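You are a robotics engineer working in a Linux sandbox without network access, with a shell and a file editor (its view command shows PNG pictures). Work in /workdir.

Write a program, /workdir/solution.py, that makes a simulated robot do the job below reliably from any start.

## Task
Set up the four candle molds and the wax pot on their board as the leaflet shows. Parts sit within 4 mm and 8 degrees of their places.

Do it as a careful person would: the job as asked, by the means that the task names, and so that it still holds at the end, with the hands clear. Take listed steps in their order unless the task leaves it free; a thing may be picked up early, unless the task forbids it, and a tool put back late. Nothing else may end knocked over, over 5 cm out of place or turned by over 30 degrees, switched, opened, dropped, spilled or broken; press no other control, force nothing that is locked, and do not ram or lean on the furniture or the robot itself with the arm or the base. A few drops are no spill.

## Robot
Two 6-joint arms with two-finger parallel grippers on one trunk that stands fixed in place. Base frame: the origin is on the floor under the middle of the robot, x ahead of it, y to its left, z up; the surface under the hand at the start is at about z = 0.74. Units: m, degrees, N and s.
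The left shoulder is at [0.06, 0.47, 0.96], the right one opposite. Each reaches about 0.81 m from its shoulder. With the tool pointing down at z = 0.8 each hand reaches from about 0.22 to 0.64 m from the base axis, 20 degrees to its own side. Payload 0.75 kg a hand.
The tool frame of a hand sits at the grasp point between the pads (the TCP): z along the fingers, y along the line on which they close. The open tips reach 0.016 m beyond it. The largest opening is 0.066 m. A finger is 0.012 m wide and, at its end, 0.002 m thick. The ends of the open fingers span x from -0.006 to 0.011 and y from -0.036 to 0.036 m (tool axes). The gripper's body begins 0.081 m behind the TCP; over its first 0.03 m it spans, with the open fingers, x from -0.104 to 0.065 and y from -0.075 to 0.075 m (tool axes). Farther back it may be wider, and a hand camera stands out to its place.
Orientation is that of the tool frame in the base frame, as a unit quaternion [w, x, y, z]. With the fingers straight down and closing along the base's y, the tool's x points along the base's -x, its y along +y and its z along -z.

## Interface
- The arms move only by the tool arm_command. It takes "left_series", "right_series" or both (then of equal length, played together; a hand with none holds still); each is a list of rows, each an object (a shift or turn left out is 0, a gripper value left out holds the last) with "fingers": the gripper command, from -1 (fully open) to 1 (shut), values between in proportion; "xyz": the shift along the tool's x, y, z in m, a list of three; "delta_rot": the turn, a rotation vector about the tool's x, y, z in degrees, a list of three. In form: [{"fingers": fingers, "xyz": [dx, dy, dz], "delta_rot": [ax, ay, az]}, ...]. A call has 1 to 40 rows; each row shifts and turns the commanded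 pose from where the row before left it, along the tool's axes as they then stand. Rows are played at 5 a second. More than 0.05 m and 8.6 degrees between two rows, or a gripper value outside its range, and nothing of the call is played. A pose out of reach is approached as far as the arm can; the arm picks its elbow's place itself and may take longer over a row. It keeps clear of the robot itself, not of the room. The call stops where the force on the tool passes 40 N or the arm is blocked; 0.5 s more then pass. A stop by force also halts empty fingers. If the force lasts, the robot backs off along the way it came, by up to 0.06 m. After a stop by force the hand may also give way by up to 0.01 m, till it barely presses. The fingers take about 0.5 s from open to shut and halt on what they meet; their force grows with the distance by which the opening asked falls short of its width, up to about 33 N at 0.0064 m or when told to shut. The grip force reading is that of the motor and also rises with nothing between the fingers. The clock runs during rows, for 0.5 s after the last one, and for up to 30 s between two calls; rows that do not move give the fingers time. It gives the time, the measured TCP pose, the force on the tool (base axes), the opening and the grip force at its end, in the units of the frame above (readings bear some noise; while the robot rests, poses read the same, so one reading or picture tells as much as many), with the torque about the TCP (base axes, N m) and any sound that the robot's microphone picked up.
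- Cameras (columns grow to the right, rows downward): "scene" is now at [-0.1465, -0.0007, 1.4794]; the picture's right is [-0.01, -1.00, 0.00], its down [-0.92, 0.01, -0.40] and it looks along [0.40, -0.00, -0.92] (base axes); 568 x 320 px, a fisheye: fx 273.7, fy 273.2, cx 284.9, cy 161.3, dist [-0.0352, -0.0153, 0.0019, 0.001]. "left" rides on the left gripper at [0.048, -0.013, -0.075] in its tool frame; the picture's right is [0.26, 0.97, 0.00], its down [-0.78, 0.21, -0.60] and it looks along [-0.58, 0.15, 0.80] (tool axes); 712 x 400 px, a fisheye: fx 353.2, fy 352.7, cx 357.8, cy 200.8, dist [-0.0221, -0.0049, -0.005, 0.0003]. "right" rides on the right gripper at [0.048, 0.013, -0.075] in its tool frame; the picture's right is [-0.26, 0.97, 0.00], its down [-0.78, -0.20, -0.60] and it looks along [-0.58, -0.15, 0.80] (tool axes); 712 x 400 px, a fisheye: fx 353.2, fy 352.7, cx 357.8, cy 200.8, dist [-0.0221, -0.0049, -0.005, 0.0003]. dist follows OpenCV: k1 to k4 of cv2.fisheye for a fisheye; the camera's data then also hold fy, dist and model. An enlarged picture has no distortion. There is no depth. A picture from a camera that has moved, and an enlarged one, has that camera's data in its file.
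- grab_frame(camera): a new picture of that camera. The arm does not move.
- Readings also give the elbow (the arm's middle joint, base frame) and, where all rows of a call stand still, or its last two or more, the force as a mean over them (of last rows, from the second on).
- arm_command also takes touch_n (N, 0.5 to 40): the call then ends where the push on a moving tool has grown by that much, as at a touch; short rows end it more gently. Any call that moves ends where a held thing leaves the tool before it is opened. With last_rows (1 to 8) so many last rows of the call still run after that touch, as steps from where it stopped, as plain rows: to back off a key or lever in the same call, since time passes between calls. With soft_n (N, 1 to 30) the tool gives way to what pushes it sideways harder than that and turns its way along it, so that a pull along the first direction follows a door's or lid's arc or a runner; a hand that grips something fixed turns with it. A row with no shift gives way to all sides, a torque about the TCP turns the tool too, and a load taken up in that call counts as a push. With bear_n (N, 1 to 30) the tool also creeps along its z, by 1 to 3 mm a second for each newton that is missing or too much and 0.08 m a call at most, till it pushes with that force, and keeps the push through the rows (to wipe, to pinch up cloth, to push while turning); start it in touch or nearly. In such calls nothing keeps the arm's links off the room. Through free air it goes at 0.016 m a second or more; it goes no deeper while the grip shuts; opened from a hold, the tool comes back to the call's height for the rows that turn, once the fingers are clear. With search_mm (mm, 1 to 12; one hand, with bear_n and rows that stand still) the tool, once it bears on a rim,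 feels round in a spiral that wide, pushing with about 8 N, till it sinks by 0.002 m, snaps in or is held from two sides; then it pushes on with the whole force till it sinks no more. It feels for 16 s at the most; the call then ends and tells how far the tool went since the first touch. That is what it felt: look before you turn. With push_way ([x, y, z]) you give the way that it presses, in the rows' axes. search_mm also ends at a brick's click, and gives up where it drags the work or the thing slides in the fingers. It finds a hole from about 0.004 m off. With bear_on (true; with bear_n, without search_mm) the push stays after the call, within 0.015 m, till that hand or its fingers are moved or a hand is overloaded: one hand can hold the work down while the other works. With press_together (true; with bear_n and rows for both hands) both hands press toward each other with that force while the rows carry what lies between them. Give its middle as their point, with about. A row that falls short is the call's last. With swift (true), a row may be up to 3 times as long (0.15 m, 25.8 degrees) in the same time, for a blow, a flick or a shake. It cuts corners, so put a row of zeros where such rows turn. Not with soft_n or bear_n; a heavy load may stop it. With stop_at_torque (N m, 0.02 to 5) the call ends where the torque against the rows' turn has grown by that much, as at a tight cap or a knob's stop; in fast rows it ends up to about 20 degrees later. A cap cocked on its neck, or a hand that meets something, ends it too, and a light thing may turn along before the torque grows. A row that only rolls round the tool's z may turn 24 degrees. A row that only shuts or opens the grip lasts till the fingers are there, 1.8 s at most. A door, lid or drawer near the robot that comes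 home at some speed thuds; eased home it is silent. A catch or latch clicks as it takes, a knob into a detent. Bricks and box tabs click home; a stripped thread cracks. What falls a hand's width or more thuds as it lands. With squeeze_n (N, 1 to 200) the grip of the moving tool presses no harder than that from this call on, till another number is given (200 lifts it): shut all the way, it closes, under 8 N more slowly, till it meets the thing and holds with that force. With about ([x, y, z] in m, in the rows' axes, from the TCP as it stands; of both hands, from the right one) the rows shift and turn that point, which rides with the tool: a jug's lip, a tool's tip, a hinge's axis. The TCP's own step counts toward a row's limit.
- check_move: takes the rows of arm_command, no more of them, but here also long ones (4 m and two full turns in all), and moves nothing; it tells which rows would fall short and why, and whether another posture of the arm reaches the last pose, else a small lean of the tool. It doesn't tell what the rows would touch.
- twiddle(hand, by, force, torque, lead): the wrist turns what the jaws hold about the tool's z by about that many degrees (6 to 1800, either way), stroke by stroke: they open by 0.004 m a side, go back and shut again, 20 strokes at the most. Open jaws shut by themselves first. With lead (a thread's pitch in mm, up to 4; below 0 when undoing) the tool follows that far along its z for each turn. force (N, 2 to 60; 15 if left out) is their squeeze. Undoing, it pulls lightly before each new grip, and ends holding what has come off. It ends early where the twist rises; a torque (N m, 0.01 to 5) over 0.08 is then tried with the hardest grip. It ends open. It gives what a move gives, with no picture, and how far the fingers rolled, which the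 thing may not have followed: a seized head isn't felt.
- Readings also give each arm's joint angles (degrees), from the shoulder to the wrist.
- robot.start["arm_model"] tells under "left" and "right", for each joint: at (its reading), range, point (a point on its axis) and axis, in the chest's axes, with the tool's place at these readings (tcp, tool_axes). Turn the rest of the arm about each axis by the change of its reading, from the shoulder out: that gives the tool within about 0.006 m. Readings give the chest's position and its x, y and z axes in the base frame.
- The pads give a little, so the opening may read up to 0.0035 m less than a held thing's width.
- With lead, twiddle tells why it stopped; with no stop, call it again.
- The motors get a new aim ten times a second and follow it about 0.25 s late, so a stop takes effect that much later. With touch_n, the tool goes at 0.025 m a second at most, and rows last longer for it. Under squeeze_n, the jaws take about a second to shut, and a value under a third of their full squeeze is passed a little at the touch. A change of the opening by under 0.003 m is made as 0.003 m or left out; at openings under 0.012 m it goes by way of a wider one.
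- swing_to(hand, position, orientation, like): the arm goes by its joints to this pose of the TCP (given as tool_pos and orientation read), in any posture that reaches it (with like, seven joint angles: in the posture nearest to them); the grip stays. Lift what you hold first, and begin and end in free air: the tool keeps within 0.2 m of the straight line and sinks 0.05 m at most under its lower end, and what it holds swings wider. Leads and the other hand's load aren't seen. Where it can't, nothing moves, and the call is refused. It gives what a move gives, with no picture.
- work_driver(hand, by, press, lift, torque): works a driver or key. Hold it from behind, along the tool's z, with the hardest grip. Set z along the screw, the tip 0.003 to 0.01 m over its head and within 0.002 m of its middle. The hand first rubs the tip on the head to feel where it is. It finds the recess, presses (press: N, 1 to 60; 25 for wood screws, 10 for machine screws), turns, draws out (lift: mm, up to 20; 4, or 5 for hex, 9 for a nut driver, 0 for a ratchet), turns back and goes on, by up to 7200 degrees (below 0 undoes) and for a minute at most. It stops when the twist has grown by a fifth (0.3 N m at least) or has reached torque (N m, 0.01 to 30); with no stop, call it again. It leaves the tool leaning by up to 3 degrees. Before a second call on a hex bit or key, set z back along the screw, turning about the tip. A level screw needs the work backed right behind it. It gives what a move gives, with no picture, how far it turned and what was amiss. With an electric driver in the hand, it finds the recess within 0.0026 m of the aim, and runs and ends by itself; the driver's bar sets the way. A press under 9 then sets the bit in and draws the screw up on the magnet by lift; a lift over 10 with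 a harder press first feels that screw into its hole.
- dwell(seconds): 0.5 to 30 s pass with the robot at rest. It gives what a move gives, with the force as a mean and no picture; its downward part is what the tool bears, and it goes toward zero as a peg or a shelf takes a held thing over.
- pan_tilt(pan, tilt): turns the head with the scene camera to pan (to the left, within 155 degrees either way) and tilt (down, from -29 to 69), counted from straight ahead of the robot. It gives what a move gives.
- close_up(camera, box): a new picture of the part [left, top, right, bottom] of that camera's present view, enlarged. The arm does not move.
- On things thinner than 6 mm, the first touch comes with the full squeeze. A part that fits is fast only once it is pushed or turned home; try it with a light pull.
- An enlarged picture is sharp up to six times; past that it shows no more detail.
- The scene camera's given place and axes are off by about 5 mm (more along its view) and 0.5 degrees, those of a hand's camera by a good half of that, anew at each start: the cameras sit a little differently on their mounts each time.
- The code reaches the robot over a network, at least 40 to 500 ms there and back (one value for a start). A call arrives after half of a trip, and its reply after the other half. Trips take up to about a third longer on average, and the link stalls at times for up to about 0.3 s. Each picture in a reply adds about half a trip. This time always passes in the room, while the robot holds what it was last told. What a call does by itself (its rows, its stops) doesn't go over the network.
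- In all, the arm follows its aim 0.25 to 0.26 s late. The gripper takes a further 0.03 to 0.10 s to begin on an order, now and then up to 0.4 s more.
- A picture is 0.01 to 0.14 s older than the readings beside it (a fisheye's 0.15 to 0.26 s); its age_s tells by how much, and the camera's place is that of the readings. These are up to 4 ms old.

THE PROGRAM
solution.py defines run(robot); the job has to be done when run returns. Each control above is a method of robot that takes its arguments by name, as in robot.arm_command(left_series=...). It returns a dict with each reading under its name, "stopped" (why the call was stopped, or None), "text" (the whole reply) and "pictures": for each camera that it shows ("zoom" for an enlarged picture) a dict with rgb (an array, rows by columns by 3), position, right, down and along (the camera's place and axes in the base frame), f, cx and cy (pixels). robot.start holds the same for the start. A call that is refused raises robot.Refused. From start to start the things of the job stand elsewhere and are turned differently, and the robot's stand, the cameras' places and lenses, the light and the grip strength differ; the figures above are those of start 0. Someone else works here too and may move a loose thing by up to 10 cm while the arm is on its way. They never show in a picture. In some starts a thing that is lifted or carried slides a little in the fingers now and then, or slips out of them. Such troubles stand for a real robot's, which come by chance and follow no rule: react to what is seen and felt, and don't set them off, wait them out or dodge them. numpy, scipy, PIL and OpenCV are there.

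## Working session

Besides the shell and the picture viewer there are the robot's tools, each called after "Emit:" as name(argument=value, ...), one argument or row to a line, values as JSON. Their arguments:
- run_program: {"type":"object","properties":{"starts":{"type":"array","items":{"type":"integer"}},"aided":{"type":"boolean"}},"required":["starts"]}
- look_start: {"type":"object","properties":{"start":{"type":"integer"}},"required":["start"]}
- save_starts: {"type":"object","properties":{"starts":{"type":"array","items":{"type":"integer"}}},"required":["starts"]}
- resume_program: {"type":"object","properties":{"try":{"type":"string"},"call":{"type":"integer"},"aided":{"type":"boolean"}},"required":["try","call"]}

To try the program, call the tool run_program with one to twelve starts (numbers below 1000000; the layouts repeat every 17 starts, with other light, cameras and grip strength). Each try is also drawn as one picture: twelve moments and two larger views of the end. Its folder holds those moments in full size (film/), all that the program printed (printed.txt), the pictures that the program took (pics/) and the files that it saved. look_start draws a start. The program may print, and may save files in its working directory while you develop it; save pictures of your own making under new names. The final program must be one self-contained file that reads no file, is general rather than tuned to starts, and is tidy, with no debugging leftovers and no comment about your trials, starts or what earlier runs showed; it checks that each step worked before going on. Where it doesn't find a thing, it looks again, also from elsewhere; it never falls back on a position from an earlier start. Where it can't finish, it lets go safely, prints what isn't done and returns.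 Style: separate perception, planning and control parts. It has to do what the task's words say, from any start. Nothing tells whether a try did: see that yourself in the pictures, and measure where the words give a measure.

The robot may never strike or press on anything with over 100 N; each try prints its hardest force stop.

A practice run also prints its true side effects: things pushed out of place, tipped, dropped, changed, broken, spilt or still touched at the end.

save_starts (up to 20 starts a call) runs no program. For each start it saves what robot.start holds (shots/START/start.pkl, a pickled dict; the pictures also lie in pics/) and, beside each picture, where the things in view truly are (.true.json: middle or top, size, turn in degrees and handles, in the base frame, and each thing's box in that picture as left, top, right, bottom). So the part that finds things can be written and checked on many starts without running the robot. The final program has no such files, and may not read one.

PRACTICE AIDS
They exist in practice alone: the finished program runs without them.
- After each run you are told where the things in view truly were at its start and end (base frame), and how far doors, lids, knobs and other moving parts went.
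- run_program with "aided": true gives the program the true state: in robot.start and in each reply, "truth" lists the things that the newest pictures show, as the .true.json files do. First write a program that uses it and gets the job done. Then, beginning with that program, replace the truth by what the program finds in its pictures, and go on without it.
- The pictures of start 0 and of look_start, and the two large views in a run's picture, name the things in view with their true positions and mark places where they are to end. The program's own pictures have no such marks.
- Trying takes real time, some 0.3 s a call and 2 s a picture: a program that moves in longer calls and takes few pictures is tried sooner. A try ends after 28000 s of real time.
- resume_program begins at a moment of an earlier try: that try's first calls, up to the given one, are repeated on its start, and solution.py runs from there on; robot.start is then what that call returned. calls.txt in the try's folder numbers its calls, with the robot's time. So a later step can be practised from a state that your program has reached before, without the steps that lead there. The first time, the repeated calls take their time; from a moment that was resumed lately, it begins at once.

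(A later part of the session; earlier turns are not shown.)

```bash
cd /workdir; cat src/60_control.py src/70_job.py; cat tools/dbg.py tools/ed.py
```

```text
# ======================================================================================================================
# Control
# ======================================================================================================================


class Link:
    """The robot, with its newest readings."""

    def __init__(self, robot):
        self.robot, self.readings, self.Refused = robot, dict(robot.start), robot.Refused

    def call(self, name, **arguments):
        reply = getattr(self.robot, name)(**arguments)
        self.readings.update(reply)
        return reply


class Arm:
    """Moves a soft arm to given joint readings by aiming past its sag and friction, and works its fingers."""
    SOFTNESS = np.array([0.13, 0.155, 0.135, 0.6, 0.5, 0.5]) * DEG      # per newton metre
    FRICTION = np.array([0.12, 0.1, 0.1, 0.13, 0.18, 0.2]) * DEG
    LOADED_FRICTION = np.array([0, 0.1, 0.085, 0.1, 0.1, 0]) * DEG      # per newton metre
    SLIGHTEST = np.array([0.015, 0.02, 0.03, 0.05, 0.05, 0.1]) * DEG

    def __init__(self, link, side):
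        self.link, self.side, self.chain = link, side, Chain(link.readings, side)
        self.mount = inverse(tool_pose(link.readings, side)) @ camera_pose(link.readings["pictures"][side])
        self.calibration, self.aim, self.trim, self.opening = Calibration(self.chain), None, np.zeros(6), WIDEST
        self.load = self.grip = self.first_hold = None

    def angles(self):
        return self.chain.solve(tool_pose(self.link.readings, self.side))

    def width(self):
        return max(0.0, self.link.readings[self.side + "_width"])

    def upward_force(self):
        return self.link.readings[self.side + "_wrist_force"][2]

    @property
    def pose(self):
        """Where the tool truly is."""
        return self.calibration.forward(self.angles())

    def skin(self):
        return carry(self.pose, hand_shape(round(max(self.width(), self.opening) + 10 * MM, 3)).skin)

    def pose_for(self, where):
        """The tool's pose that brings its load to this one."""
        return where @ inverse(self.load.local)

    def aim_for(self, angles, heading):
        """The pose to command so that the joints come to these angles, each moving up, down or not at all."""
        torques = self.chain.weight_torques(angles)
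        lead = heading * (self.FRICTION + self.LOADED_FRICTION * np.abs(torques))
        return self.chain.forward(angles - self.SOFTNESS * torques + lead + self.trim)

    def command(self, rows):
        for first in range(0, len(rows), 40):
            reply = self.link.call("arm_command", **{self.side + "_series": rows[first:first + 40]})
            if reply["stopped"]:
                self.aim = None
                raise Trouble(f"the {self.side} arm was stopped: {reply['stopped']}")

    def take_aim(self):
        """Sets the commanded pose, which no reading tells, to a known one where the arm is."""
        aim = self.aim_for(self.angles(), np.zeros(6))
        position, (x, y, z, w) = aim[:3, 3].round(3), Rotation.from_matrix(aim[:3, :3]).as_quat().round(3).tolist()
        self.link.call("swing_to", hand=self.side, position=position.tolist(), orientation=[w, x, y, z],
                       like=self.link.readings[self.side + "_joint angles"])
        self.aim = pose(position, Rotation.from_quat([x, y, z, w]).as_matrix())

    def play(self, aims):
        """Commands the poses one after another, in steps that are rounded as the robot takes them."""
        if self.aim is None:
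            self.take_aim()
        rows = []
        for aim in aims:
            for left in range(int(max(np.divide(apart(self.aim, aim), (0.049, 8.5 * DEG)))) + 1, 0, -1):
                step = step_between(self.aim, aim) / left
                shift, turn = step[:3].round(4), (step[3:] / DEG).round(2)
                rows.append({"xyz": shift.tolist(), "delta_rot": turn.tolist()})
                self.aim = nudged(self.aim, np.r_[shift, turn * DEG])
        self.command(rows)

    def eased(self, knots, pace):
        """Joint angles for the rows of a move through the knots that starts and ends gently."""
        tools = [self.chain.forward(angles) for angles in knots]
        lengths = np.cumsum([0] + [max(*np.divide(apart(*pair), (0.034, 7 * DEG)), 1e-6) for pair in zip(tools, tools[1:])])
        times = np.linspace(0, 1, int(1.5 * lengths[-1] / pace) + 2)[1:]
        return np.transpose([np.interp(times ** 2 * (3 - 2 * times) * lengths[-1], lengths, joint) for joint in knots.T])

    def follow(self, sections, pace=1.0, free=True):
        """Moves through sections of joint angles. In free air it learns from how far each joint ends off."""
        path = [self.angles()]
        for section in sections:
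            if len(section):
                path.extend(self.eased(np.vstack([path[-1], section]), pace))
        headings, reached = np.zeros((len(path), 6)), path[0]
        for i, angles in enumerate(path[1:], 1):
            moves = np.abs(angles - reached) > self.SLIGHTEST
            headings[i], reached = np.where(moves, np.sign(angles - reached), headings[i - 1]), np.where(moves, angles, reached)
        aims = [self.aim_for(angles, heading) for angles, heading in zip(path[1:], headings[1:])]
        self.play(aims + aims[-1:] * 2 + [self.aim_for(path[-1], np.zeros(6))])
        if free:
            short = np.clip(path[-1] - self.angles(), -0.4 * DEG, 0.4 * DEG)
            self.trim = np.clip(self.trim + 0.1 * short, -0.5 * DEG, 0.5 * DEG)

    def move(self, tool, pace=0.5, free=True):
        """Moves the tool on a straight line."""
        start = self.pose
        step = step_between(start, tool)
        shares = np.linspace(0, 1, int(np.linalg.norm(step[:3]) / 0.01) + 2)[1:]
        path = np.array([self.calibration.solve(nudged(start, step * share)) for share in shares])
        if not (np.isfinite(path).all() and (path > self.chain.low).all() and (path < self.chain.high).all()):
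            raise Trouble(f"the {self.side} arm doesn't reach there")
        self.follow([path], pace, free)

    def miss(self, tool, point):
        """How far the hand is from a pose, mainly by the level distance at a point of the tool's frame."""
        now = self.pose
        return np.linalg.norm(np.r_[(carry(now, point) - carry(tool, point)) * (1, 1, 0.4), 0.02 * apart(now, tool)[1]])

    def settle(self, tool, point, tolerance, free=True):
        """Repeats the move to a pose till the hand is near enough, asking a little less each time."""
        for attempt in range(10):
            if self.miss(tool, point) > tolerance + attempt * 0.1 * MM:
                self.move(tool, free=free)

    def set_fingers(self, opening):
        if opening != self.opening:
            self.opening = opening
            self.command([{"fingers": 1 - 2 * opening / WIDEST}])
# ======================================================================================================================
# The job
# ======================================================================================================================

PARKED = np.array([-21, -18.5, 115.5, 0, 83, -21]) * DEG
TRIED_OFFSETS = np.array([(0, 0, 0), (0, 0, 0), (1, 1, 0), (-1, -1, 0), (0, 0, 0), (1, -1, 0), (-1, 1, 0), (0, 0, 0)]) * MM
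MOST_SETBACKS = 6


class Job:
    def __init__(self, robot):
        self.link, self.scene, self.places = Link(robot), Scene(), leaflet_steps()
        self.arms = [Arm(self.link, side) for side in ("left", "right")]
        self.eyes, self.planner = Eyes(self.link, self.scene), Planner(self.scene, self.arms)

    def run(self):
        for arm in self.arms:
            arm.follow([np.linspace(arm.angles(), PARKED, 30)[1:]])
            self.eyes.find_mount(arm)
        self.eyes.survey()
        for arm in self.arms[::-1]:
            self.calibrate(arm)
        self.work()

    def work(self):
        setbacks = 0
        while (place := self.planner.next_place(self.places)) and setbacks < MOST_SETBACKS:
            try:
                self.fill(place)
            except Trouble as trouble:
                print(f"Setback: {trouble}")
                setbacks += 1
                self.recover()
        for arm in self.arms:
            self.park(arm)

    def recover(self):
        for arm in self.arms:
            if arm.load and arm.width() < 1.5 * MM:
                arm.load.put_on(None)
                arm.load.lost, arm.load = True, None
            if arm.load:
                raise Trouble("still loaded")
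            if np.abs(arm.angles() - PARKED).max() > 5 * DEG:
                arm.move(backed(arm.pose, 30 * MM))
                self.park(arm)
        self.eyes.survey()
        if self.scene.lost():
            raise Trouble("still lost")

    def travel(self, arm, angles, others=()):
        arm.follow(self.planner.route(arm, angles, others), 0.6 if arm.load else 1.0)

    def park(self, arm):
        if np.abs(arm.angles() - PARKED).max() > 5 * DEG:
            self.travel(arm, PARKED)

    def go(self, arm, tool, others=()):
        """Brings a hand to a pose over the top of everything, with the other hand out of the way unless it is given."""
        for other in self.arms:
            if other is not arm and not others:
                self.park(other)
        angles = arm.calibration.solve(tool)
        if not np.isfinite(angles).all():
            raise Trouble(f"the {arm.side} arm doesn't reach there")
        self.travel(arm, angles, others)

    def calibrate(self, arm):
        tried = []
        while len(arm.calibration.samples) < 5:
            if len(tried) == 10:
                raise Trouble(f"the {arm.side} camera doesn't find the board")
            tried.append(self.planner.calibration_posture(arm, tried))
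            self.go(arm, arm.calibration.forward(tried[-1]))
            self.eyes.calibrate(arm)

    def fill(self, place):
        part = self.planner.part_for(place, self.places)
        plan = self.planner.plan(part, place)
        seat = inverse(self.scene.board.pose) @ plan.put.where
        self.take(plan.take, part)
        for giving, taking in plan.meetings:
            self.hand_over(giving, taking)
        if plan.arrives:
            self.insert(plan.put.arm, self.scene.board, seat, place.gates)
            if not self.eyes.is_seated(plan.put.arm, part, part.kind.nearest_alike(place.seat, seat)):
                print(f"the {part.kind.name} doesn't sit in its place")
            self.scene.placed[place] = part
        else:
            self.set_aside(plan.put.arm, plan.put.where)

    def close_on(self, arm, grip, part):
        """Goes in from the stand-off and shuts the fingers on the part, which they centre and square up."""
        tool, tips = part.pose @ grip.tool, pose(FINGER_TIP)
        arm.settle(backed(tool, STAND_OFF / 2), FINGER_TIP, 1.2 * MM)
        arm.move(tool, 0.3)
        arm.settle(tool, FINGER_TIP, 0.8 * MM)
        arm.set_fingers(0.0)
        if not max(1.5 * MM, grip.width - 4.5 * MM) < arm.width() < grip.width + 2.5 * MM:
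            arm.set_fingers(grip.opening)
            raise Trouble(f"the fingers missed the {part.kind.name}")
        off = step_between(tips, inverse(arm.pose) @ tool @ tips) * (1, 0, 1, 0, 1, 0)
        arm.load, arm.grip, arm.first_hold = part, grip, nudged(tips, off) @ inverse(grip.tool @ tips)
        part.base, part.local = arm, arm.first_hold

    def take(self, stance, part):
        arm, part.pose = stance.arm, stance.where
        arm.set_fingers(stance.grip.opening)
        self.go(arm, backed(stance.tool(), STAND_OFF))
        self.eyes.find_part(arm, part)
        self.close_on(arm, stance.grip, part)
        arm.move(raised(arm.pose, LIFT), 0.25, free=False)
        self.eyes.check_load(arm)

    def let_go(self, arm):
        arm.load = None
        arm.set_fingers(arm.grip.opening)
        arm.move(backed(arm.pose, STAND_OFF), 0.4)

    def hand_over(self, giving, taking):
        giver, taker, part = giving.arm, taking.arm, giving.arm.load
        self.go(giver, giver.pose_for(giving.where))
        self.eyes.check_load(giver)
        giver.first_hold = part.local = part.local @ inverse(giving.where) @ taking.where
        taker.set_fingers(taking.grip.opening)
        self.go(taker, backed(part.pose @ taking.grip.tool, STAND_OFF), [giver.skin()])
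        self.eyes.find_part(taker, part)
        self.close_on(taker, taking.grip, part)
        self.let_go(giver)
        giver.move(backed(giver.pose, STAND_OFF))
        self.travel(giver, PARKED, [taker.skin()])
        self.eyes.check_load(taker)

    def set_aside(self, arm, where):
        part = arm.load
        self.go(arm, arm.pose_for(raised(where, HOVER)))
        self.eyes.check_load(arm)
        self.lower(arm, where, 0)
        part.base, part.local = None, upright(*part.pose[:2, 3], TABLE_Z, yaw_of(part.pose))
        self.let_go(arm)

    def lower(self, arm, seat, end):
        """Lowers the load in growing strides to a height above a seat, or till something bears it; gives its height."""
        height = aimed = arm.load.pose[2, 3] - seat[2, 3]
        stride, unloaded = 8 * MM, arm.upward_force()
        while height > end + 1.5 * MM:
            goal = (end or -2.5 * MM) if aimed > end else aimed - 3 * MM
            aimed, stride = aimed - stride if aimed - stride > goal + 2 * MM else goal, min(stride + 2 * MM, 16 * MM)
            arm.move(arm.pose_for(raised(seat, aimed)), 0.2, free=False)
            height = arm.load.pose[2, 3] - seat[2, 3]
            if height - aimed > (2.5 if arm.upward_force() > unloaded + 4.5 else 9) * MM:
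                break
        return height

    def line_up(self, arm, base, seat, gates, gate, height, offset):
        """Brings the load's foot to a height just above a gate, and gives the seat as it has to be aimed for there."""
        free = gate == max(gates)
        for _ in range(3):
            self.eyes.watch(arm, base, raised(base.pose @ seat, gate)[:3, 3], gates[gate], free)
            goal = base.pose @ shifted(seat, self.planner.guides_offset(gates[gate]) + offset)
            tool, foot = arm.pose_for(raised(goal, height)), arm.load.local[:3, 3]
            near = arm.miss(tool, foot) < 2.5 * MM or not free
            arm.settle(tool, foot, (0.6 if near else 1.5) * MM, free)
            if near:
                break
        return goal

    def pass_gate(self, arm, base, seat, gates, gate):
        """Lowers the load through a gate to the next one or to its seat, trying to each side where it is held up."""
        end, rim = max((other + 3 * MM for other in gates if other < gate), default=0), gate
        for attempt, offset in enumerate(TRIED_OFFSETS):
            goal = self.line_up(arm, base, seat, gates, gate, rim + 3 * MM, offset)
            height = self.lower(arm, goal, end)
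            if height < end + np.clip(0.4 * (gate - end), (2.2 + 0.2 * attempt) * MM, 8 * MM):
                return
            rim = max(gate, height)
            arm.move(arm.pose_for(raised(goal, rim + 4 * MM)), free=False)
        raise Trouble(f"the {arm.load.kind.name} doesn't go in")

    def insert(self, arm, base, seat, gates):
        part = arm.load
        self.go(arm, arm.pose_for(raised(base.pose @ seat, max(gates) + HOVER)))
        for gate in sorted(gates, reverse=True):
            self.pass_gate(arm, base, seat, gates, gate)
        part.put_on(base)
        self.let_go(arm)


def run(robot):
    Job(robot).run()
# ---- debug harness ----
import pickle, io, os, time, traceback, sys
np.set_printoptions(precision=2, suppress=True, linewidth=220)
class DBG:
    out=None; n=0; k=0; job=None; truth={}; depth=0; log=[]; sight=[]; dir='.'; cpu=0; snap=True
def tr(*a):
    J=DBG.job
    DBG.out.write('%4d %6.1f '%(DBG.n,J.link.readings.get('t',0) if J else 0)+'  '*DBG.depth+' '.join(str(x) for x in a)+'\n'); DBG.out.flush()
def mm(v): return '('+' '.join('%.1f'%(x*1e3) for x in np.ravel(v))+')'
def dg(v): return '('+' '.join('%.1f'%(x/DEG) for x in np.ravel(v))+')'
def _names():
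    N={}
    for k,v in list(globals().items()):
        if isinstance(v,Kind):
            N[id(v)]=('K',k); N[id(v.shape)]=('S',k)
            for i,g in enumerate(v.grips): N[id(g)]=('G',k,i)
    return N
class _P(pickle.Pickler):
    def persistent_id(s,o):
        if o is s.robot: return ('R',)
        if o is s.robot.Refused: return ('X',)
        if isinstance(o,View): return ('N',)
        if isinstance(o,Place): return ('P',[i for i,p in enumerate(DBG.job.places) if p is o][0]) if any(p is o for p in DBG.job.places) else None
        return s.N.get(id(o))
class _U(pickle.Unpickler):
    def persistent_load(s,p):
        g=globals()
        return {'R':lambda:s.robot,'X':lambda:s.robot.Refused,'N':lambda:None,'K':lambda:g[p[1]],'S':lambda:g[p[1]].shape,'G':lambda:g[p[1]].grips[p[2]],'P':lambda:s.places[p[1]]}[p[0]]()
    def find_class(s,m,n): return globals()[n] if n in globals() and isinstance(globals()[n],type) and not m.startswith(('numpy','scipy')) else super().find_class(m,n)
def freeze(obj):
    J=DBG.job; f=io.BytesIO(); p=_P(f); p.robot=J.link.robot; p.N=_names()
    keep=J.link.readings; J.link.readings={k:v for k,v in keep.items() if k not in('pictures','truth','text')}
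    import types
    m=sys.modules.get(Job.__module__)
    if m is None or getattr(m,'Job',None) is not Job:
        m=types.ModuleType(Job.__module__) if m is None else m; sys.modules[Job.__module__]=m
        for k,v in globals().items():
            if isinstance(v,type): setattr(m,k,v)
    try: p.dump(obj)
    finally: J.link.readings=keep
    return f.getvalue()
def thaw(b,robot):
    u=_U(io.BytesIO(b)); u.robot=robot; u.places=leaflet_steps(); return u.load()
_call=Link.call
def call(self,name,**a):
    r=_call(self,name,**a); DBG.n+=1
    if r.get('truth'):
        for t in r['truth']: DBG.truth[t['name'],t.get('id',tuple(np.round(t['centre'],2)))]=t
        DBG.last=r['truth']
    e={k:v for k,v in r.items() if k!='pictures'}
    e['pictures']={c:{**{k:v for k,v in p.items() if k!='rgb'},'png':cv2.imencode('.png',p['rgb'][:,:,::-1])[1] if not os.path.isdir('pics') else None} for c,p in (r.get('pictures') or {}).items()}
    DBG.log.append((name,a,e))
    if r.get('stopped'): tr('STOPPED',r['stopped'])
    if 'heard' in r.get('text','') or 'sound' in r.get('text',''): tr('SOUND',[l for l in r['text'].split('\n') if 'heard' in l or 'sound' in l])
    return r
Link.call=call
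_si=Sighting.__init__
def si(self,*a,**k): _si(self,*a,**k); DBG.sight.append(self)
Sighting.__init__=si
def overlay(sightings,gamma=0.7,scale=1,raw=False):
    view=sightings[0].view
    im=(255*(view.rgb/255).clip(0,1)**gamma).astype(np.uint8)
    if scale!=1: im=cv2.resize(im,None,fx=scale,fy=scale,interpolation=cv2.INTER_CUBIC)
    for s in ([] if raw else sightings):
        s.pick_edges(most=1500)
        if len(s.points)==0: continue
        s.measure(4)
        ok=((np.abs(s.offsets)<max(1.2,0.3*MM*s.scale()))&(s.weights>0.3)).any(axis=1)
        for p,o in zip(s.pixels,ok): cv2.circle(im,tuple((((p+0.5)*scale-0.5)*16).astype(int)),20,(0,255,255) if o else (255,0,255),-1,cv2.LINE_AA,4)
    return im
TN={'board':'mold board','wide panel':'side panel','narrow panel':'side panel','collar':'clamp collar','bridge':'long bridge'}
def true_board():
    for t in getattr(DBG,'last',[]):
        if t['name']=='mold board': DBG.tb=t
    t=getattr(DBG,'tb',None)
    if t is None: return None
    y=t['yaw']*DEG; y+=np.pi*round((yaw_of(DBG.job.scene.board.pose)-y)/np.pi)
    return upright(*t['centre'][:2],TABLE_Z,y)
def vs_truth(thing):
    B=true_board()
    if B is None: return ''
    W=B@inverse(DBG.job.scene.board.pose); P=W@thing.pose
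    c=carry(P,thing.shape.middle)
    ts=[t for t in DBG.last if t['name']==TN.get(thing.kind.name,thing.kind.name)]
    if not ts: return ''
    t=min(ts,key=lambda t:np.linalg.norm(np.array(t['centre'])-c))
    e=B[:3,:3].T@(c-np.array(t['centre']))
    if np.linalg.norm(e)>0.04: return ''
    return 'ERR %s yaw %.1f tilt %.1f/%s'%(mm(e),wrapped(yaw_of(P)-t['yaw']*DEG,np.pi/2)/DEG if thing.kind.folds else 0,lean_of(P)/DEG,t.get('tilt'))
def inb(p):
    r=inverse(DBG.job.scene.board.pose)@p
    return mm(r[:3,3])+dg([np.arctan2(r[0,2],r[2,2]),np.arctan2(r[1,2],r[2,2]),yaw_of(r)])
def wrap_eye(name):
    f=getattr(Eyes,name)
    def g(self,*a,**k):
        DBG.sight=[]; n0=DBG.n; sc=DBG.job.scene
        if DBG.snap:
            os.makedirs('snap',exist_ok=True); open('snap/%04d_%s.pkl'%(n0+1,name),'wb').write(freeze((DBG.job,a,k)))
        arm=a[0] if a and isinstance(a[0],Arm) else None
        before={t:t.pose for t in sc.all}; lost=sc.lost(); hold=arm.load.local if arm and arm.load else None; t0=time.process_time(); res='RAISED'; tool=arm.pose if arm else None
        try:
            res=f(self,*a,**k); return res
        finally:
            dt=time.process_time()-t0
            if lost:
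                for t in sc.all:
                    if t in lost or t not in before: tr('  ',t.kind.name,'LOST' if t.lost else mm(t.pose[:3,3])+dg([yaw_of(t.pose),lean_of(t.pose)])+' '+vs_truth(t))
            if arm is None:
                DBG.sight=[Sighting(v,t,sc.things()) for v in dict.fromkeys(s.view for s in list(DBG.sight)) for t in sc.things()]
                tr(name.upper(),'%.1fs'%dt)
            ss=list({(id(s.view),id(s.thing)):s for s in DBG.sight}.values()); txt=[]
            if arm:
                for s in ss:
                    th=s.thing
                    if not isinstance(th,Thing): txt.append('b%.2f/%d'%(s.support(),len(s.points)))
                    elif th not in before: continue
                    elif th.kind in (BOARD,RACK,BLOCK):
                        c=carry(inverse(before[th]),arm.pose[:3,3])*(1,1,0)
                        txt.append('%s%.2f/%d'%(th.kind.name[0],s.support(),len(s.points))+mm(carry(th.pose,c)-carry(before[th],c)))
                    elif th is arm.load:
                        d=step_between(hold,th.local)
                        txt+=['L%.2f/%d'%(s.support(),len(s.points)),'dh'+mm(d[:3])+dg(d[3:]),'@'+inb(th.pose),vs_truth(th)]
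                    else: txt+=['| %s %.2f/%d'%(th.kind.name[:6],s.support(),len(s.points)),'@'+inb(th.pose),vs_truth(th)]
                if name=='calibrate':
                    d=step_between(tool,arm.pose); txt.append('dT'+mm(d[:3])+'%.1f'%(np.linalg.norm(d[3:])/DEG))
                tr(name.upper(),arm.side[0],*txt,'%.1fs'%dt,'' if res is None else res)
            for i,v in enumerate(dict.fromkeys(s.view for s in ss)):
                os.makedirs('ov',exist_ok=True)
                cv2.imwrite('ov/%04d_%s.jpg'%(n0+1+i,name),overlay([s for s in ss if s.view is v and (s.thing in sc.all or not isinstance(s.thing,Thing))] or ss[:1])[:,:,::-1],[1,92])
    setattr(Eyes,name,g)
for _n in ('survey','find_mount','calibrate','find_part','check_load','watch','is_seated'): wrap_eye(_n)
def wrap(cls,name,pre=None,post=None):
    f=getattr(cls,name)
    def g(self,*a,**k):
        if pre: tr(name,pre(self,*a,**k))
        n0=DBG.n; DBG.depth+=bool(pre)
        try: r=f(self,*a,**k)
        finally: DBG.depth-=bool(pre)
        if post:
            m=post(self,r,DBG.n-n0,*a,**k)
            if m is not None: tr(name,m)
        return r
    setattr(cls,name,g)
def sdesc(st):
    T=st.tool();q=st.arm.calibration.solve(T)/DEG
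    return '%s lean%.0f c%.1f w%.0f q%s'%(st.arm.side[0],np.arccos(-T[2,2])/DEG,st.cost,st.grip.width*1e3,q.round().astype(int))
def frc(arm): return 'F'+str(np.array(arm.link.readings[arm.side+'_wrist_force']).round(0).astype(int))
def _fill(s,place):
    if DBG.snap:
        os.makedirs('snap',exist_ok=True); open('snap/%04d_fill.pkl'%DBG.n,'wb').write(freeze(DBG.job))
    return '%s %s'%(place.kind.name,mm(place.seat[:3,3]))
wrap(Job,'fill',_fill); wrap(Job,'pass_gate',lambda s,arm,base,seat,gates,gate:mm(gate)); wrap(Job,'recover',lambda s,*a:'')
wrap(Job,'take',lambda s,st,p:sdesc(st)); wrap(Job,'insert',lambda s,arm,base,seat,g:sdesc(Stance(arm,arm.grip,base.pose@seat,0))); wrap(Job,'set_aside',lambda s,arm,w:sdesc(Stance(arm,arm.grip,w,0))); wrap(Job,'hand_over',lambda s,a,b:sdesc(a)+' -> '+sdesc(b))
wrap(Job,'lower',None,lambda s,r,n,arm,goal,h:'n%d to %.1f off%s @%s %s %s'%(n,h*1e3,mm(arm.load.pose[:3,3]-goal[:3,3]),inb(arm.load.pose),frc(arm),vs_truth(arm.load) if 0 else ''))
wrap(Arm,'settle',None,lambda s,r,n,tool,point,tol,free=1:'n%d off%s %.1f %s'%(n,mm(carry(s.pose,point)-carry(tool,point)),apart(s.pose,tool)[1]/DEG,frc(s)))
wrap(Arm,'set_fingers',None,lambda s,r,n,o:'%.1f -> %.1f g%.1f %s'%(o*1e3,s.width()*1e3,s.link.readings[s.side+'_gripper_force'],frc(s)) if n else None)
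_print=print
def print(*a):
    _print(*a)
    if DBG.out: tr('PRINT',*a)
def run(robot):
    DBG.out=open('trace.txt','w'); t0=time.process_time()
    try:
        if RESUME:
            DBG.job=thaw(RESUME[1],robot); DBG.n=RESUME[0]; DBG.job.link.readings.update(robot.start); DBG.job.work()
        else:
            DBG.job=Job(robot); DBG.last=robot.start.get('truth') or []; DBG.job.run()
    except BaseException as e:
        tr(traceback.format_exc()); print('EXC',repr(e))
    finally:
        print('placed',len(DBG.job.scene.placed),'calls',DBG.n,'t',DBG.job.link.readings.get('t'),'cpu',round(time.process_time()-t0))
        pickle.dump(DBG.log,open('calls.pkl','wb'))
RESUME=None
def sub(p,a,b,new):
    p='/workdir/'+p;s=open(p).read();i=s.index(a);j=s.index(b,i) if b else len(s);open(p,'w').write(s[:i]+new+s[j:])
def rep(p,a,b,n=1):
    p='/workdir/'+p;s=open(p).read();assert s.count(a)==n or n==0 and a in s,(a,s.count(a));open(p,'w').write(s.replace(a,b))
V,SE,EY,PL,CO,JO,KI,MO,SH,GE,KN=['src/%s.py'%n for n in '30_view 31_search 32_eyes 50_plan 60_control 70_job 22_kinds 21_models 20_shape 10_geometry 40_kin'.split()];DB='tools/dbg.py'
```

```bash
cd /workdir/tools; cat dry.py; echo ------; cat st.py; echo -----; cat build.py; echo ----; cat skip.py; echo ---; cat rp.py; echo; cat ov.py
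```

```text
from ba import *
import sys,time,pickle,os
class Fake:
    Refused=RuntimeError
    def __init__(s,start,pics):
        s.start=start;s.pics=pics;s.ch={h:Chain(start,h) for h in('left','right')}
        s.q={h:s.ch[h].solve(tool_pose(start,h)) for h in s.ch};s.aim={};s.t=0;s.w={h:0.066 for h in s.ch};s.n=0;s.held=0
    def rep(s):
        r={'stopped':None};s.n+=1
        for h in s.ch:
            T=s.ch[h].forward(s.q[h]);x,y,z,w=Rotation.from_matrix(T[:3,:3]).as_quat()
            r[h+'_tool_pos']=T[:3,3];r[h+'_orientation']=[w,x,y,z];r[h+'_width']=s.w[h];r[h+'_wrist_force']=[0,0,0]
        return r
    def go(s,h):
        u=s.ch[h].solve(s.aim[h]);assert np.isfinite(u).all(),'aim out of reach'
        g=s.ch[h].weight_torques(s.q[h]);b=Arm.FRICTION+Arm.LOADED_FRICTION*abs(g);c=u+Arm.SOFTNESS*g
        s.q[h]=np.clip(s.q[h],c-b,c+b)
    def swing_to(s,hand,position,orientation,like):
        w,x,y,z=orientation;s.aim[hand]=pose(position,Rotation.from_quat([x,y,z,w]).as_matrix());s.go(hand);return s.rep()
    def arm_command(s,**k):
        for n,rows in k.items():
            h=n[:-7];s.t+=0.8+0.2*len(rows)
            for r in rows:
                if 'fingers' in r: s.w[h]=0.033*(1-r['fingers']) or s.held
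                if 'xyz' in r: s.aim[h]=nudged(s.aim[h],np.r_[r['xyz'],np.array(r['delta_rot'])*DEG]);s.go(h)
        return s.rep()
    def pan_tilt(s,**k): return s.rep()
    def grab_frame(s,camera): return {'pictures':{'scene':s.pics.pop(0)}}
    def close_up(s,camera,box): return {'pictures':{'zoom':s.pics.pop(0)}}
def desc(st):
    T=st.tool();q=st.arm.calibration.solve(T)/DEG
    g=st.grip.tool;c=carry(g,FINGER_TIP)*1e3
    return '%s ln%2.0f l%2.0f e%3.0f c%4.1f'%(st.arm.side[0],np.arccos(-T[2,2])/DEG,q[1],q[2],st.cost)+' cant%.0f'%(lean_of(st.where)/DEG)*int(lean_of(st.where)>0.02)
def qd(st): return '%s ln%.0f q%s'%(st.arm.side[0],np.arccos(-st.tool()[2,2])/DEG,(st.arm.calibration.solve(st.tool())/DEG).round().astype(int).tolist())
def gd(g): return 'w%.0f z%.0f t%.0f'%(g.width*1e3,carry(g.tool,FINGER_TIP)[2]*1e3,np.arccos(-g.tool[2,2])/DEG)
def dry(start,pics,name,verbose):
    f=Fake(start,pics);J=Job(f)
    J.eyes.find_mount=lambda a:None
    def cal(arm): arm.calibration.learn(arm.angles(),arm.pose,np.eye(6)*1e-9);return True
    J.eyes.calibrate=cal;J.eyes.find_part=lambda *a:None;J.eyes.check_load=lambda *a:None;J.eyes.watch=lambda *x:None;J.eyes.is_seated=lambda a,p,s:setattr(p,'local',s) or True
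    co=J.close_on
    def close_on(arm,grip,part): f.held=grip.width;co(arm,grip,part)
    J.close_on=close_on;pl=J.planner.plan
    def plan(part,place):
        t=time.time();p=pl(part,place);g=p.put.grip
        if verbose or p.meetings or not p.arrives or p.take.cost+p.put.cost+g.cost>9:
            print('  %-14s'%part.kind.name,desc(p.take),'|',desc(p.put),'w%.0f g%.1f'%(g.width*1e3,g.cost),'AIR'+''.join('\n        %s %s -> %s %s'%(qd(a),gd(a.grip),qd(b),gd(b.grip)) for a,b in p.meetings) if p.meetings else '' if p.arrives else 'TABLE',"%.1fs"%(time.time()-t))
        return p
    J.planner.plan=plan;t=time.time();print(name)
    def rec(): raise Trouble("recover")
    J.recover=rec
    try: J.run()
    except Trouble as e: print('  TROUBLE',e)
    print('  calls',f.n,'time',round(f.t),'cpu',round(time.time()-t))
    return J
if __name__=='__main__':
  for st in map(int,sys.argv[2:]):
    L=load('../runs/013_start%d'%st);dry(L['start'],[l['pic'] for l in L['log'][:4]],st,int(sys.argv[1]))
------
import sys,glob,re,numpy as np
# st.py run-prefix : one line per run with notable events
for d in sorted(glob.glob('/workdir/runs/%s*'%sys.argv[1])):
    out=[];part='';gate='';tries=0;lo={}
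    L=open(d+'/trace.txt').read().split('\n')
    for l in L:
        m=re.match(r'\s*(\d+)\s+[\d.]+\s+(\S+)\s*(.*)',l)
        if not m:
            if l and not l.startswith(' '): out.append(l[:110])
            continue
        n,w,r=m.groups()
        if w=='fill': part=r.split(' (')[0]
        if w=='pass_gate': gate=r;tries=0
        if w=='lower':
            tries+=1
            if tries>1: out.append('%s:%s%s#%d'%(n,part,gate,tries))
            f=np.abs(np.array(re.search(r'F\[(.*?)\]',r).group(1).split(),float)).max()
            if f>11: out.append('%s:%s F%d'%(n,part,f))
        if w in('PRINT',) and not r.startswith(('placed','Placed','EXC')): out.append('%s:%s %s'%(n,part,r.replace('; the commanded pose is now the measured one','')[:100]))
        if w=='SOUND': out.append('%s:%s %s'%(n,part,r[:60]))
        if w in('hand_over','set_aside'): out.append('%s:%s %s'%(n,part,w))
        if w in('WATCH','CHECK_LOAD','FIND_PART','IS_SEATED'):
            for k,s in re.findall(r'(?:\b([Lbrp])|\| \S+ \S*\s*)(\d\.\d\d)/\d\d',r):
                key=w[:2]+k+('.'+part[:8] if k in('','L') else '')
                if float(s)<lo.get(key,(9,))[0]: lo[key]=(float(s),n)
            m=re.search(r'dh\((.*?)\)\((.*?)\)',r)
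            if m:
                a,b=[np.array(x.split(),float) for x in m.groups()]
                if np.abs(a).max()>2 or np.abs(b).max()>3: out.append('%s:%s dh%s%s'%(n,part,a,b))
    print(d.split('/')[-1],'; '.join(out))
    print('    low:',' '.join('%s=%.2f@%s'%(k,*v) for k,v in sorted(lo.items(),key=lambda x:x[1])[:6] if v[0]<0.6))
-----
import glob,sys
def build(out,extra=()):
    parts=[open(f).read().strip('\n') for f in sorted(glob.glob('/workdir/src/[0-9]*.py'))+list(extra)]
    open(out,'w').write('\n\n\n'.join(parts)+'\n')
if __name__=='__main__':
    build('/workdir/tools/S.py')
    if len(sys.argv)>1: build('/workdir/solution.py',[] if sys.argv[1]=='final' else sys.argv[1:])
----

_work=Job.work
def work(self):
    st=int(os.getcwd().split('start')[-1])
    if st//17%2==1: self.places=self.places[8:]
    _work(self)
Job.work=work
---
import sys,glob,pickle,json,os,types
sys.path.insert(0,'/workdir/tools')
import build;build.build('/workdir/tools/SD.py',['/workdir/tools/dbg.py'])
from SD import *
import SD
from lg import sheet
class Run:
    Refused=RuntimeError
    def __init__(s,name):
        s.d=glob.glob('/workdir/runs/%s*'%name)[0];s.log=pickle.load(open(s.d+'/calls.pkl','rb'))
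        s.pics=sorted(glob.glob(s.d+'/pics/*_zoom.png'));s.zi={};k=0
        for i,(n,a,e) in enumerate(s.log):
            if n=='close_up': s.zi[i]=k;k+=1
        s.i=0
    def reply(s,i):
        n,a,e=s.log[i];e=dict(e);e['pictures']={c:dict(p) for c,p in e['pictures'].items()}
        for c,p in e['pictures'].items():
            p['rgb']=(cv2.imdecode(p['png'],1) if p.get('png') is not None else cv2.imread(s.pics[s.zi[i]] if c=='zoom' else s.d+'/pics/000_%s.png'%c))[:,:,::-1].copy()
        return e
    def __getattr__(s,name):
        if name.startswith('_') or name=='start': raise AttributeError(name)
        def f(**a):
            assert s.log[s.i][0]==name,(s.i,s.log[s.i][0],name);s.i+=1;return s.reply(s.i-1)
        return f
    def state(s,n):
        f=glob.glob(s.d+'/snap/%04d_*.pkl'%n);f=[x for x in f if 'fill' not in x][0]
        J,a,k=thaw(open(f,'rb').read(),s);s.i=n-1;DBG.job=J;DBG.n=n-1;DBG.out=sys.stdout;DBG.snap=False
        for m,_,e in s.log[:n]:
            if e.get('truth'):
                DBG.last=e['truth'];true_board()
        return J,os.path.basename(f)[5:-4],a,k
    def redo(s,n):
        J,name,a,k=s.state(n);os.chdir('/workdir/tools')
        try: getattr(J.eyes,name)(*a,**k)
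        except Trouble as e: print('   trouble',e)
        return J

import sys,glob,cv2,numpy as np
from lg import sheet
# ov.py run cols width n1 n2 ...  (prefix r for raw picture)
d=glob.glob('/workdir/runs/%s*'%sys.argv[1])[0];ims=[]
for a in sys.argv[4:]:
    if a[0]=='r': im=(255*(cv2.imread(glob.glob(d+'/pics/%03d_*.png'%int(a[1:]))[0])/255.)**0.7).astype(np.uint8)
    else: im=cv2.imread(glob.glob(d+'/ov/%04d_*.jpg'%int(a))[0])
    ims.append(im[:,:,::-1])
sheet(ims,'/workdir/view/a.png',int(sys.argv[2]),int(sys.argv[3]),sys.argv[4:])
```

View /workdir/start0/pics/000_scene.png

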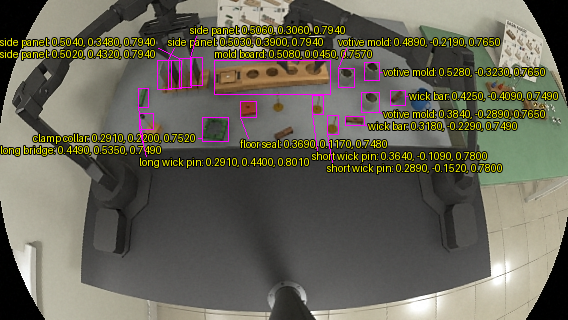

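```bash
cd /workdir; cp -r src src_bak_0605; grep -h STOPPED runs/0[12]*/trace.txt | cut -c1-260 | sort | uniq | head; grep -h -B8 -A6 STOPPED runs/023*/trace.txt | cut -c1-200 | head -50; grep -h IS_SEATED runs/025*/trace.txt | cut -c1-150 | head -40
```

```text
 166  337.9     STOPPED stopped in row 7 (left hand): the held thing left the tool; the commanded pose is now the measured one
 321  640.8     STOPPED stopped in row 7 (right hand): the held thing left the tool; the commanded pose is now the measured one
 311  620.9     set_fingers 59.0 -> 58.7 g0.1 F[-2 -3 -1]
 313  623.2     IS_SEATED r b0.91/234(-0.2 0.2 -0.1) | votive 0.99/195 @(-62.1 0.5 8.2)(-0.1 0.5 150.0) ERR (-0.1 -0.3 0.5) yaw 0.0 tilt 0.5/0 0.4s True
 313  623.2 fill votive mold (6.0 0.0 8.0)
 313  623.2   take r lean10 c0.2 w45 q[ 41  16 128   2  45  -3]
 315  629.5     FIND_PART r | votive 1.00/177 @(286.9 -157.1 0.5)(0.0 0.0 135.9) ERR (-0.9 -1.1 0.7) yaw 0.0 tilt 0.0/0 0.2s 
 318  634.6     settle n3 off(1.1 0.6 0.5) 0.4 F[ 2  2 -2]
 319  636.7     settle n0 off(0.5 0.6 0.2) 0.3 F[-1 -1  1]
 320  638.3     set_fingers 0.0 -> 44.3 g21.3 F[ 0  0 -1]
 321  640.8     STOPPED stopped in row 7 (right hand): the held thing left the tool; the commanded pose is now the measured one
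 321  640.8 PRINT Setback: the right arm was stopped: stopped in row 7 (right hand): the held thing left the tool; the commanded pose is now the measured one
 321  640.8 recover 
 327  648.2      votive mold (281.1 -286.8 740.0)(0.0 0.0) ERR (0.0 -1.5 0.2) yaw 0.0 tilt 0.0/0
 327  648.2   SURVEY 1.9s
 327  648.2 fill votive mold (6.0 0.0 8.0)
 327  648.2   take r lean10 c0.2 w45 q[ 38  16 128   1  45  -6]
  52  141.9   IS_SEATED r b0.96/387(-0.2 0.0 -0.0) | floor  0.80/384 @(-149.8 0.0 28.0)(0.1 0.2 -90.2) ERR (-0.1 0.5 -0.5) yaw -0.2 tilt 0.2/0 0.5s Tr
 114  295.1   IS_SEATED r b0.92/190(-0.4 0.3 0.1) | wide p 0.86/291 @(-149.8 -27.3 8.0)(0.3 -1.6 -0.0) ERR (-0.2 0.0 0.0) yaw -0.0 tilt 1.6/2 0.5s Tru
 193  502.0   IS_SEATED r b1.00/239(0.4 -0.0 -0.1) | wide p 0.69/192 @(-149.9 27.8 8.0)(-0.0 1.4 -179.7) ERR (-0.7 1.0 -0.0) yaw 0.3 tilt 1.4/2 0.5s T
 257  661.7   IS_SEATED r b1.00/272(0.1 0.3 0.2) | narrow 0.89/156 @(-122.7 0.2 8.0)(0.1 0.5 -89.8) ERR (1.0 -0.1 0.0) yaw 0.2 tilt 0.5/0 0.7s True
 311  798.6   IS_SEATED r b1.00/67(0.3 -0.2 0.0) | narrow 0.93/154 @(-177.0 -0.2 8.1)(-0.2 -0.2 -90.2) ERR (0.9 0.5 0.1) yaw -0.2 tilt 0.3/0 0.6s True
 362  931.6   IS_SEATED r b0.98/224(0.1 0.3 0.0) | collar 0.85/417 @(-149.9 -0.0 98.1)(0.1 0.0 90.0) ERR (0.9 0.6 -0.3) yaw -0.0 tilt 0.1/0 0.8s True
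 408 1050.4   IS_SEATED r b1.00/299(-0.3 -0.0 -0.1) | bridge 0.58/238 @(-148.0 -0.3 108.3)(0.2 -0.7 -179.4) ERR (0.8 -0.1 -1.7) yaw 0.6 tilt 0.7/3 0.5
 463 1184.5   IS_SEATED r b1.00/97(-0.4 -0.4 -0.0) | long w 0.93/80 @(-149.8 -0.1 34.0)(0.7 -0.4 -180.0) ERR (0.7 -0.1 -0.5) yaw 0.0 tilt 0.8/1 0.5s T
 488 1248.4   IS_SEATED r b0.99/300(0.5 0.1 -0.2) | votive 0.98/192 @(-61.5 -0.4 8.1)(0.3 -0.1 -105.0) ERR (0.3 0.2 0.4) yaw 0.0 tilt 0.3/0 0.5s True
  66  178.5   IS_SEATED r b0.96/379(1.6 1.5 0.0) | floor  0.74/373 @(-149.9 0.3 27.9)(-0.1 0.2 -89.8) ERR (0.3 -0.6 -0.6) yaw 0.2 tilt 0.2/0 0.5s True
 149  388.9   IS_SEATED r b0.99/413(0.2 0.4 0.2) | wide p 0.77/186 @(-149.9 -27.3 8.0)(0.1 0.1 -0.0) ERR (0.7 -0.0 -0.0) yaw -0.0 tilt 0.1/0 0.5s True
 193  489.7   IS_SEATED r b0.75/165(0.1 -0.8 -0.2) | wide p 0.76/196 @(-149.9 27.4 8.0)(0.3 0.1 -179.3) ERR (0.7 -0.7 -0.0) yaw 0.7 tilt 0.3/0 0.7s Tr
 252  632.7   IS_SEATED r b0.95/213(0.2 0.1 -0.1) | narrow 0.71/150 @(-122.8 0.0 8.0)(0.2 0.2 -90.0) ERR (-0.2 0.5 -0.0) yaw -0.0 tilt 0.3/0 0.7s True
 307  764.8   IS_SEATED r b1.00/60(-0.1 0.9 0.0) | narrow 0.79/117 @(-177.3 0.0 8.0)(-0.1 0.2 -89.5) ERR (-0.6 0.5 -0.0) yaw 0.5 tilt 0.2/0 0.4s True
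 346  853.8   IS_SEATED r b0.98/215(0.1 0.5 0.3) | collar 0.85/414 @(-150.3 0.3 98.0)(-0.2 0.0 89.9) ERR (-0.0 -0.7 -0.4) yaw -0.1 tilt 0.2/0 0.5s Tru
 386  960.2   IS_SEATED r b1.00/240(0.9 -0.9 -0.1) | bridge 0.90/242 @(-149.6 0.3 108.2)(0.0 -0.1 -0.0) ERR (-0.3 -0.4 0.2) yaw -0.0 tilt 0.1/0 0.6s T
 441 1109.5   IS_SEATED r b0.89/44(0.0 0.0 0.0) | long w 0.94/84 @(-150.0 -0.1 34.0)(-0.4 -0.5 75.0) ERR (0.5 0.3 -0.5) yaw 0.0 tilt 0.6/1 0.3s True
 476 1191.3   IS_SEATED r b0.99/235(0.1 -0.4 -0.2) | votive 0.98/190 @(-62.4 0.4 7.9)(-0.2 0.3 75.0) ERR (-0.1 -0.7 0.2) yaw 0.0 tilt 0.4/0 0.5s True
 499 1258.1   IS_SEATED r b0.98/126(-0.2 0.2 0.2) | votive 0.99/184 @(6.4 0.1 8.0)(0.3 0.1 90.0) ERR (0.2 -0.0 0.3) yaw 0.0 tilt 0.3/0 0.4s True
 557 1400.3   IS_SEATED l b0.75/118(0.5 -0.0 -0.1) | votive 0.78/195 @(73.4 -1.1 8.9)(-0.2 0.5 -135.0) ERR (0.2 -0.5 1.1) yaw 0.0 tilt 0.5/0 0.4s True
 581 1459.5   IS_SEATED r b0.97/182(-0.4 -0.3 0.1) | short  1.00/60 @(-61.8 0.6 12.0)(-0.3 0.7 90.0)  0.3s True
 608 1518.2   IS_SEATED l b0.70/74(0.4 0.5 -0.4) | short  0.97/64 @(6.0 -0.4 12.2)(-0.5 -0.8 -135.0) ERR (0.9 0.5 -0.3) yaw 0.0 tilt 1.0/0 0.4s True
 629 1556.8   IS_SEATED l b0.68/115(0.3 -0.0 -0.1) | short  0.97/60 @(73.3 -0.2 12.1)(-1.0 -1.3 -135.0) ERR (-0.2 0.3 -0.4) yaw 0.0 tilt 1.6/0 0.3s Tr
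 667 1628.0   IS_SEATED r b0.80/196(1.0 0.5 0.3) | wick b 0.86/190 @(-61.5 -0.9 54.3)(-0.1 -0.2 -91.0) ERR (-0.4 0.2 0.3) yaw 0.0 tilt 0.2/0 0.4s True
 718 1755.2   IS_SEATED r b0.98/97(-0.7 0.2 0.0) | wick b 0.92/178 @(5.3 -1.5 54.1)(-0.3 -0.3 -90.7) ERR (0.4 -0.1 0.1) yaw 0.3 tilt 0.4/0 0.3s True
```

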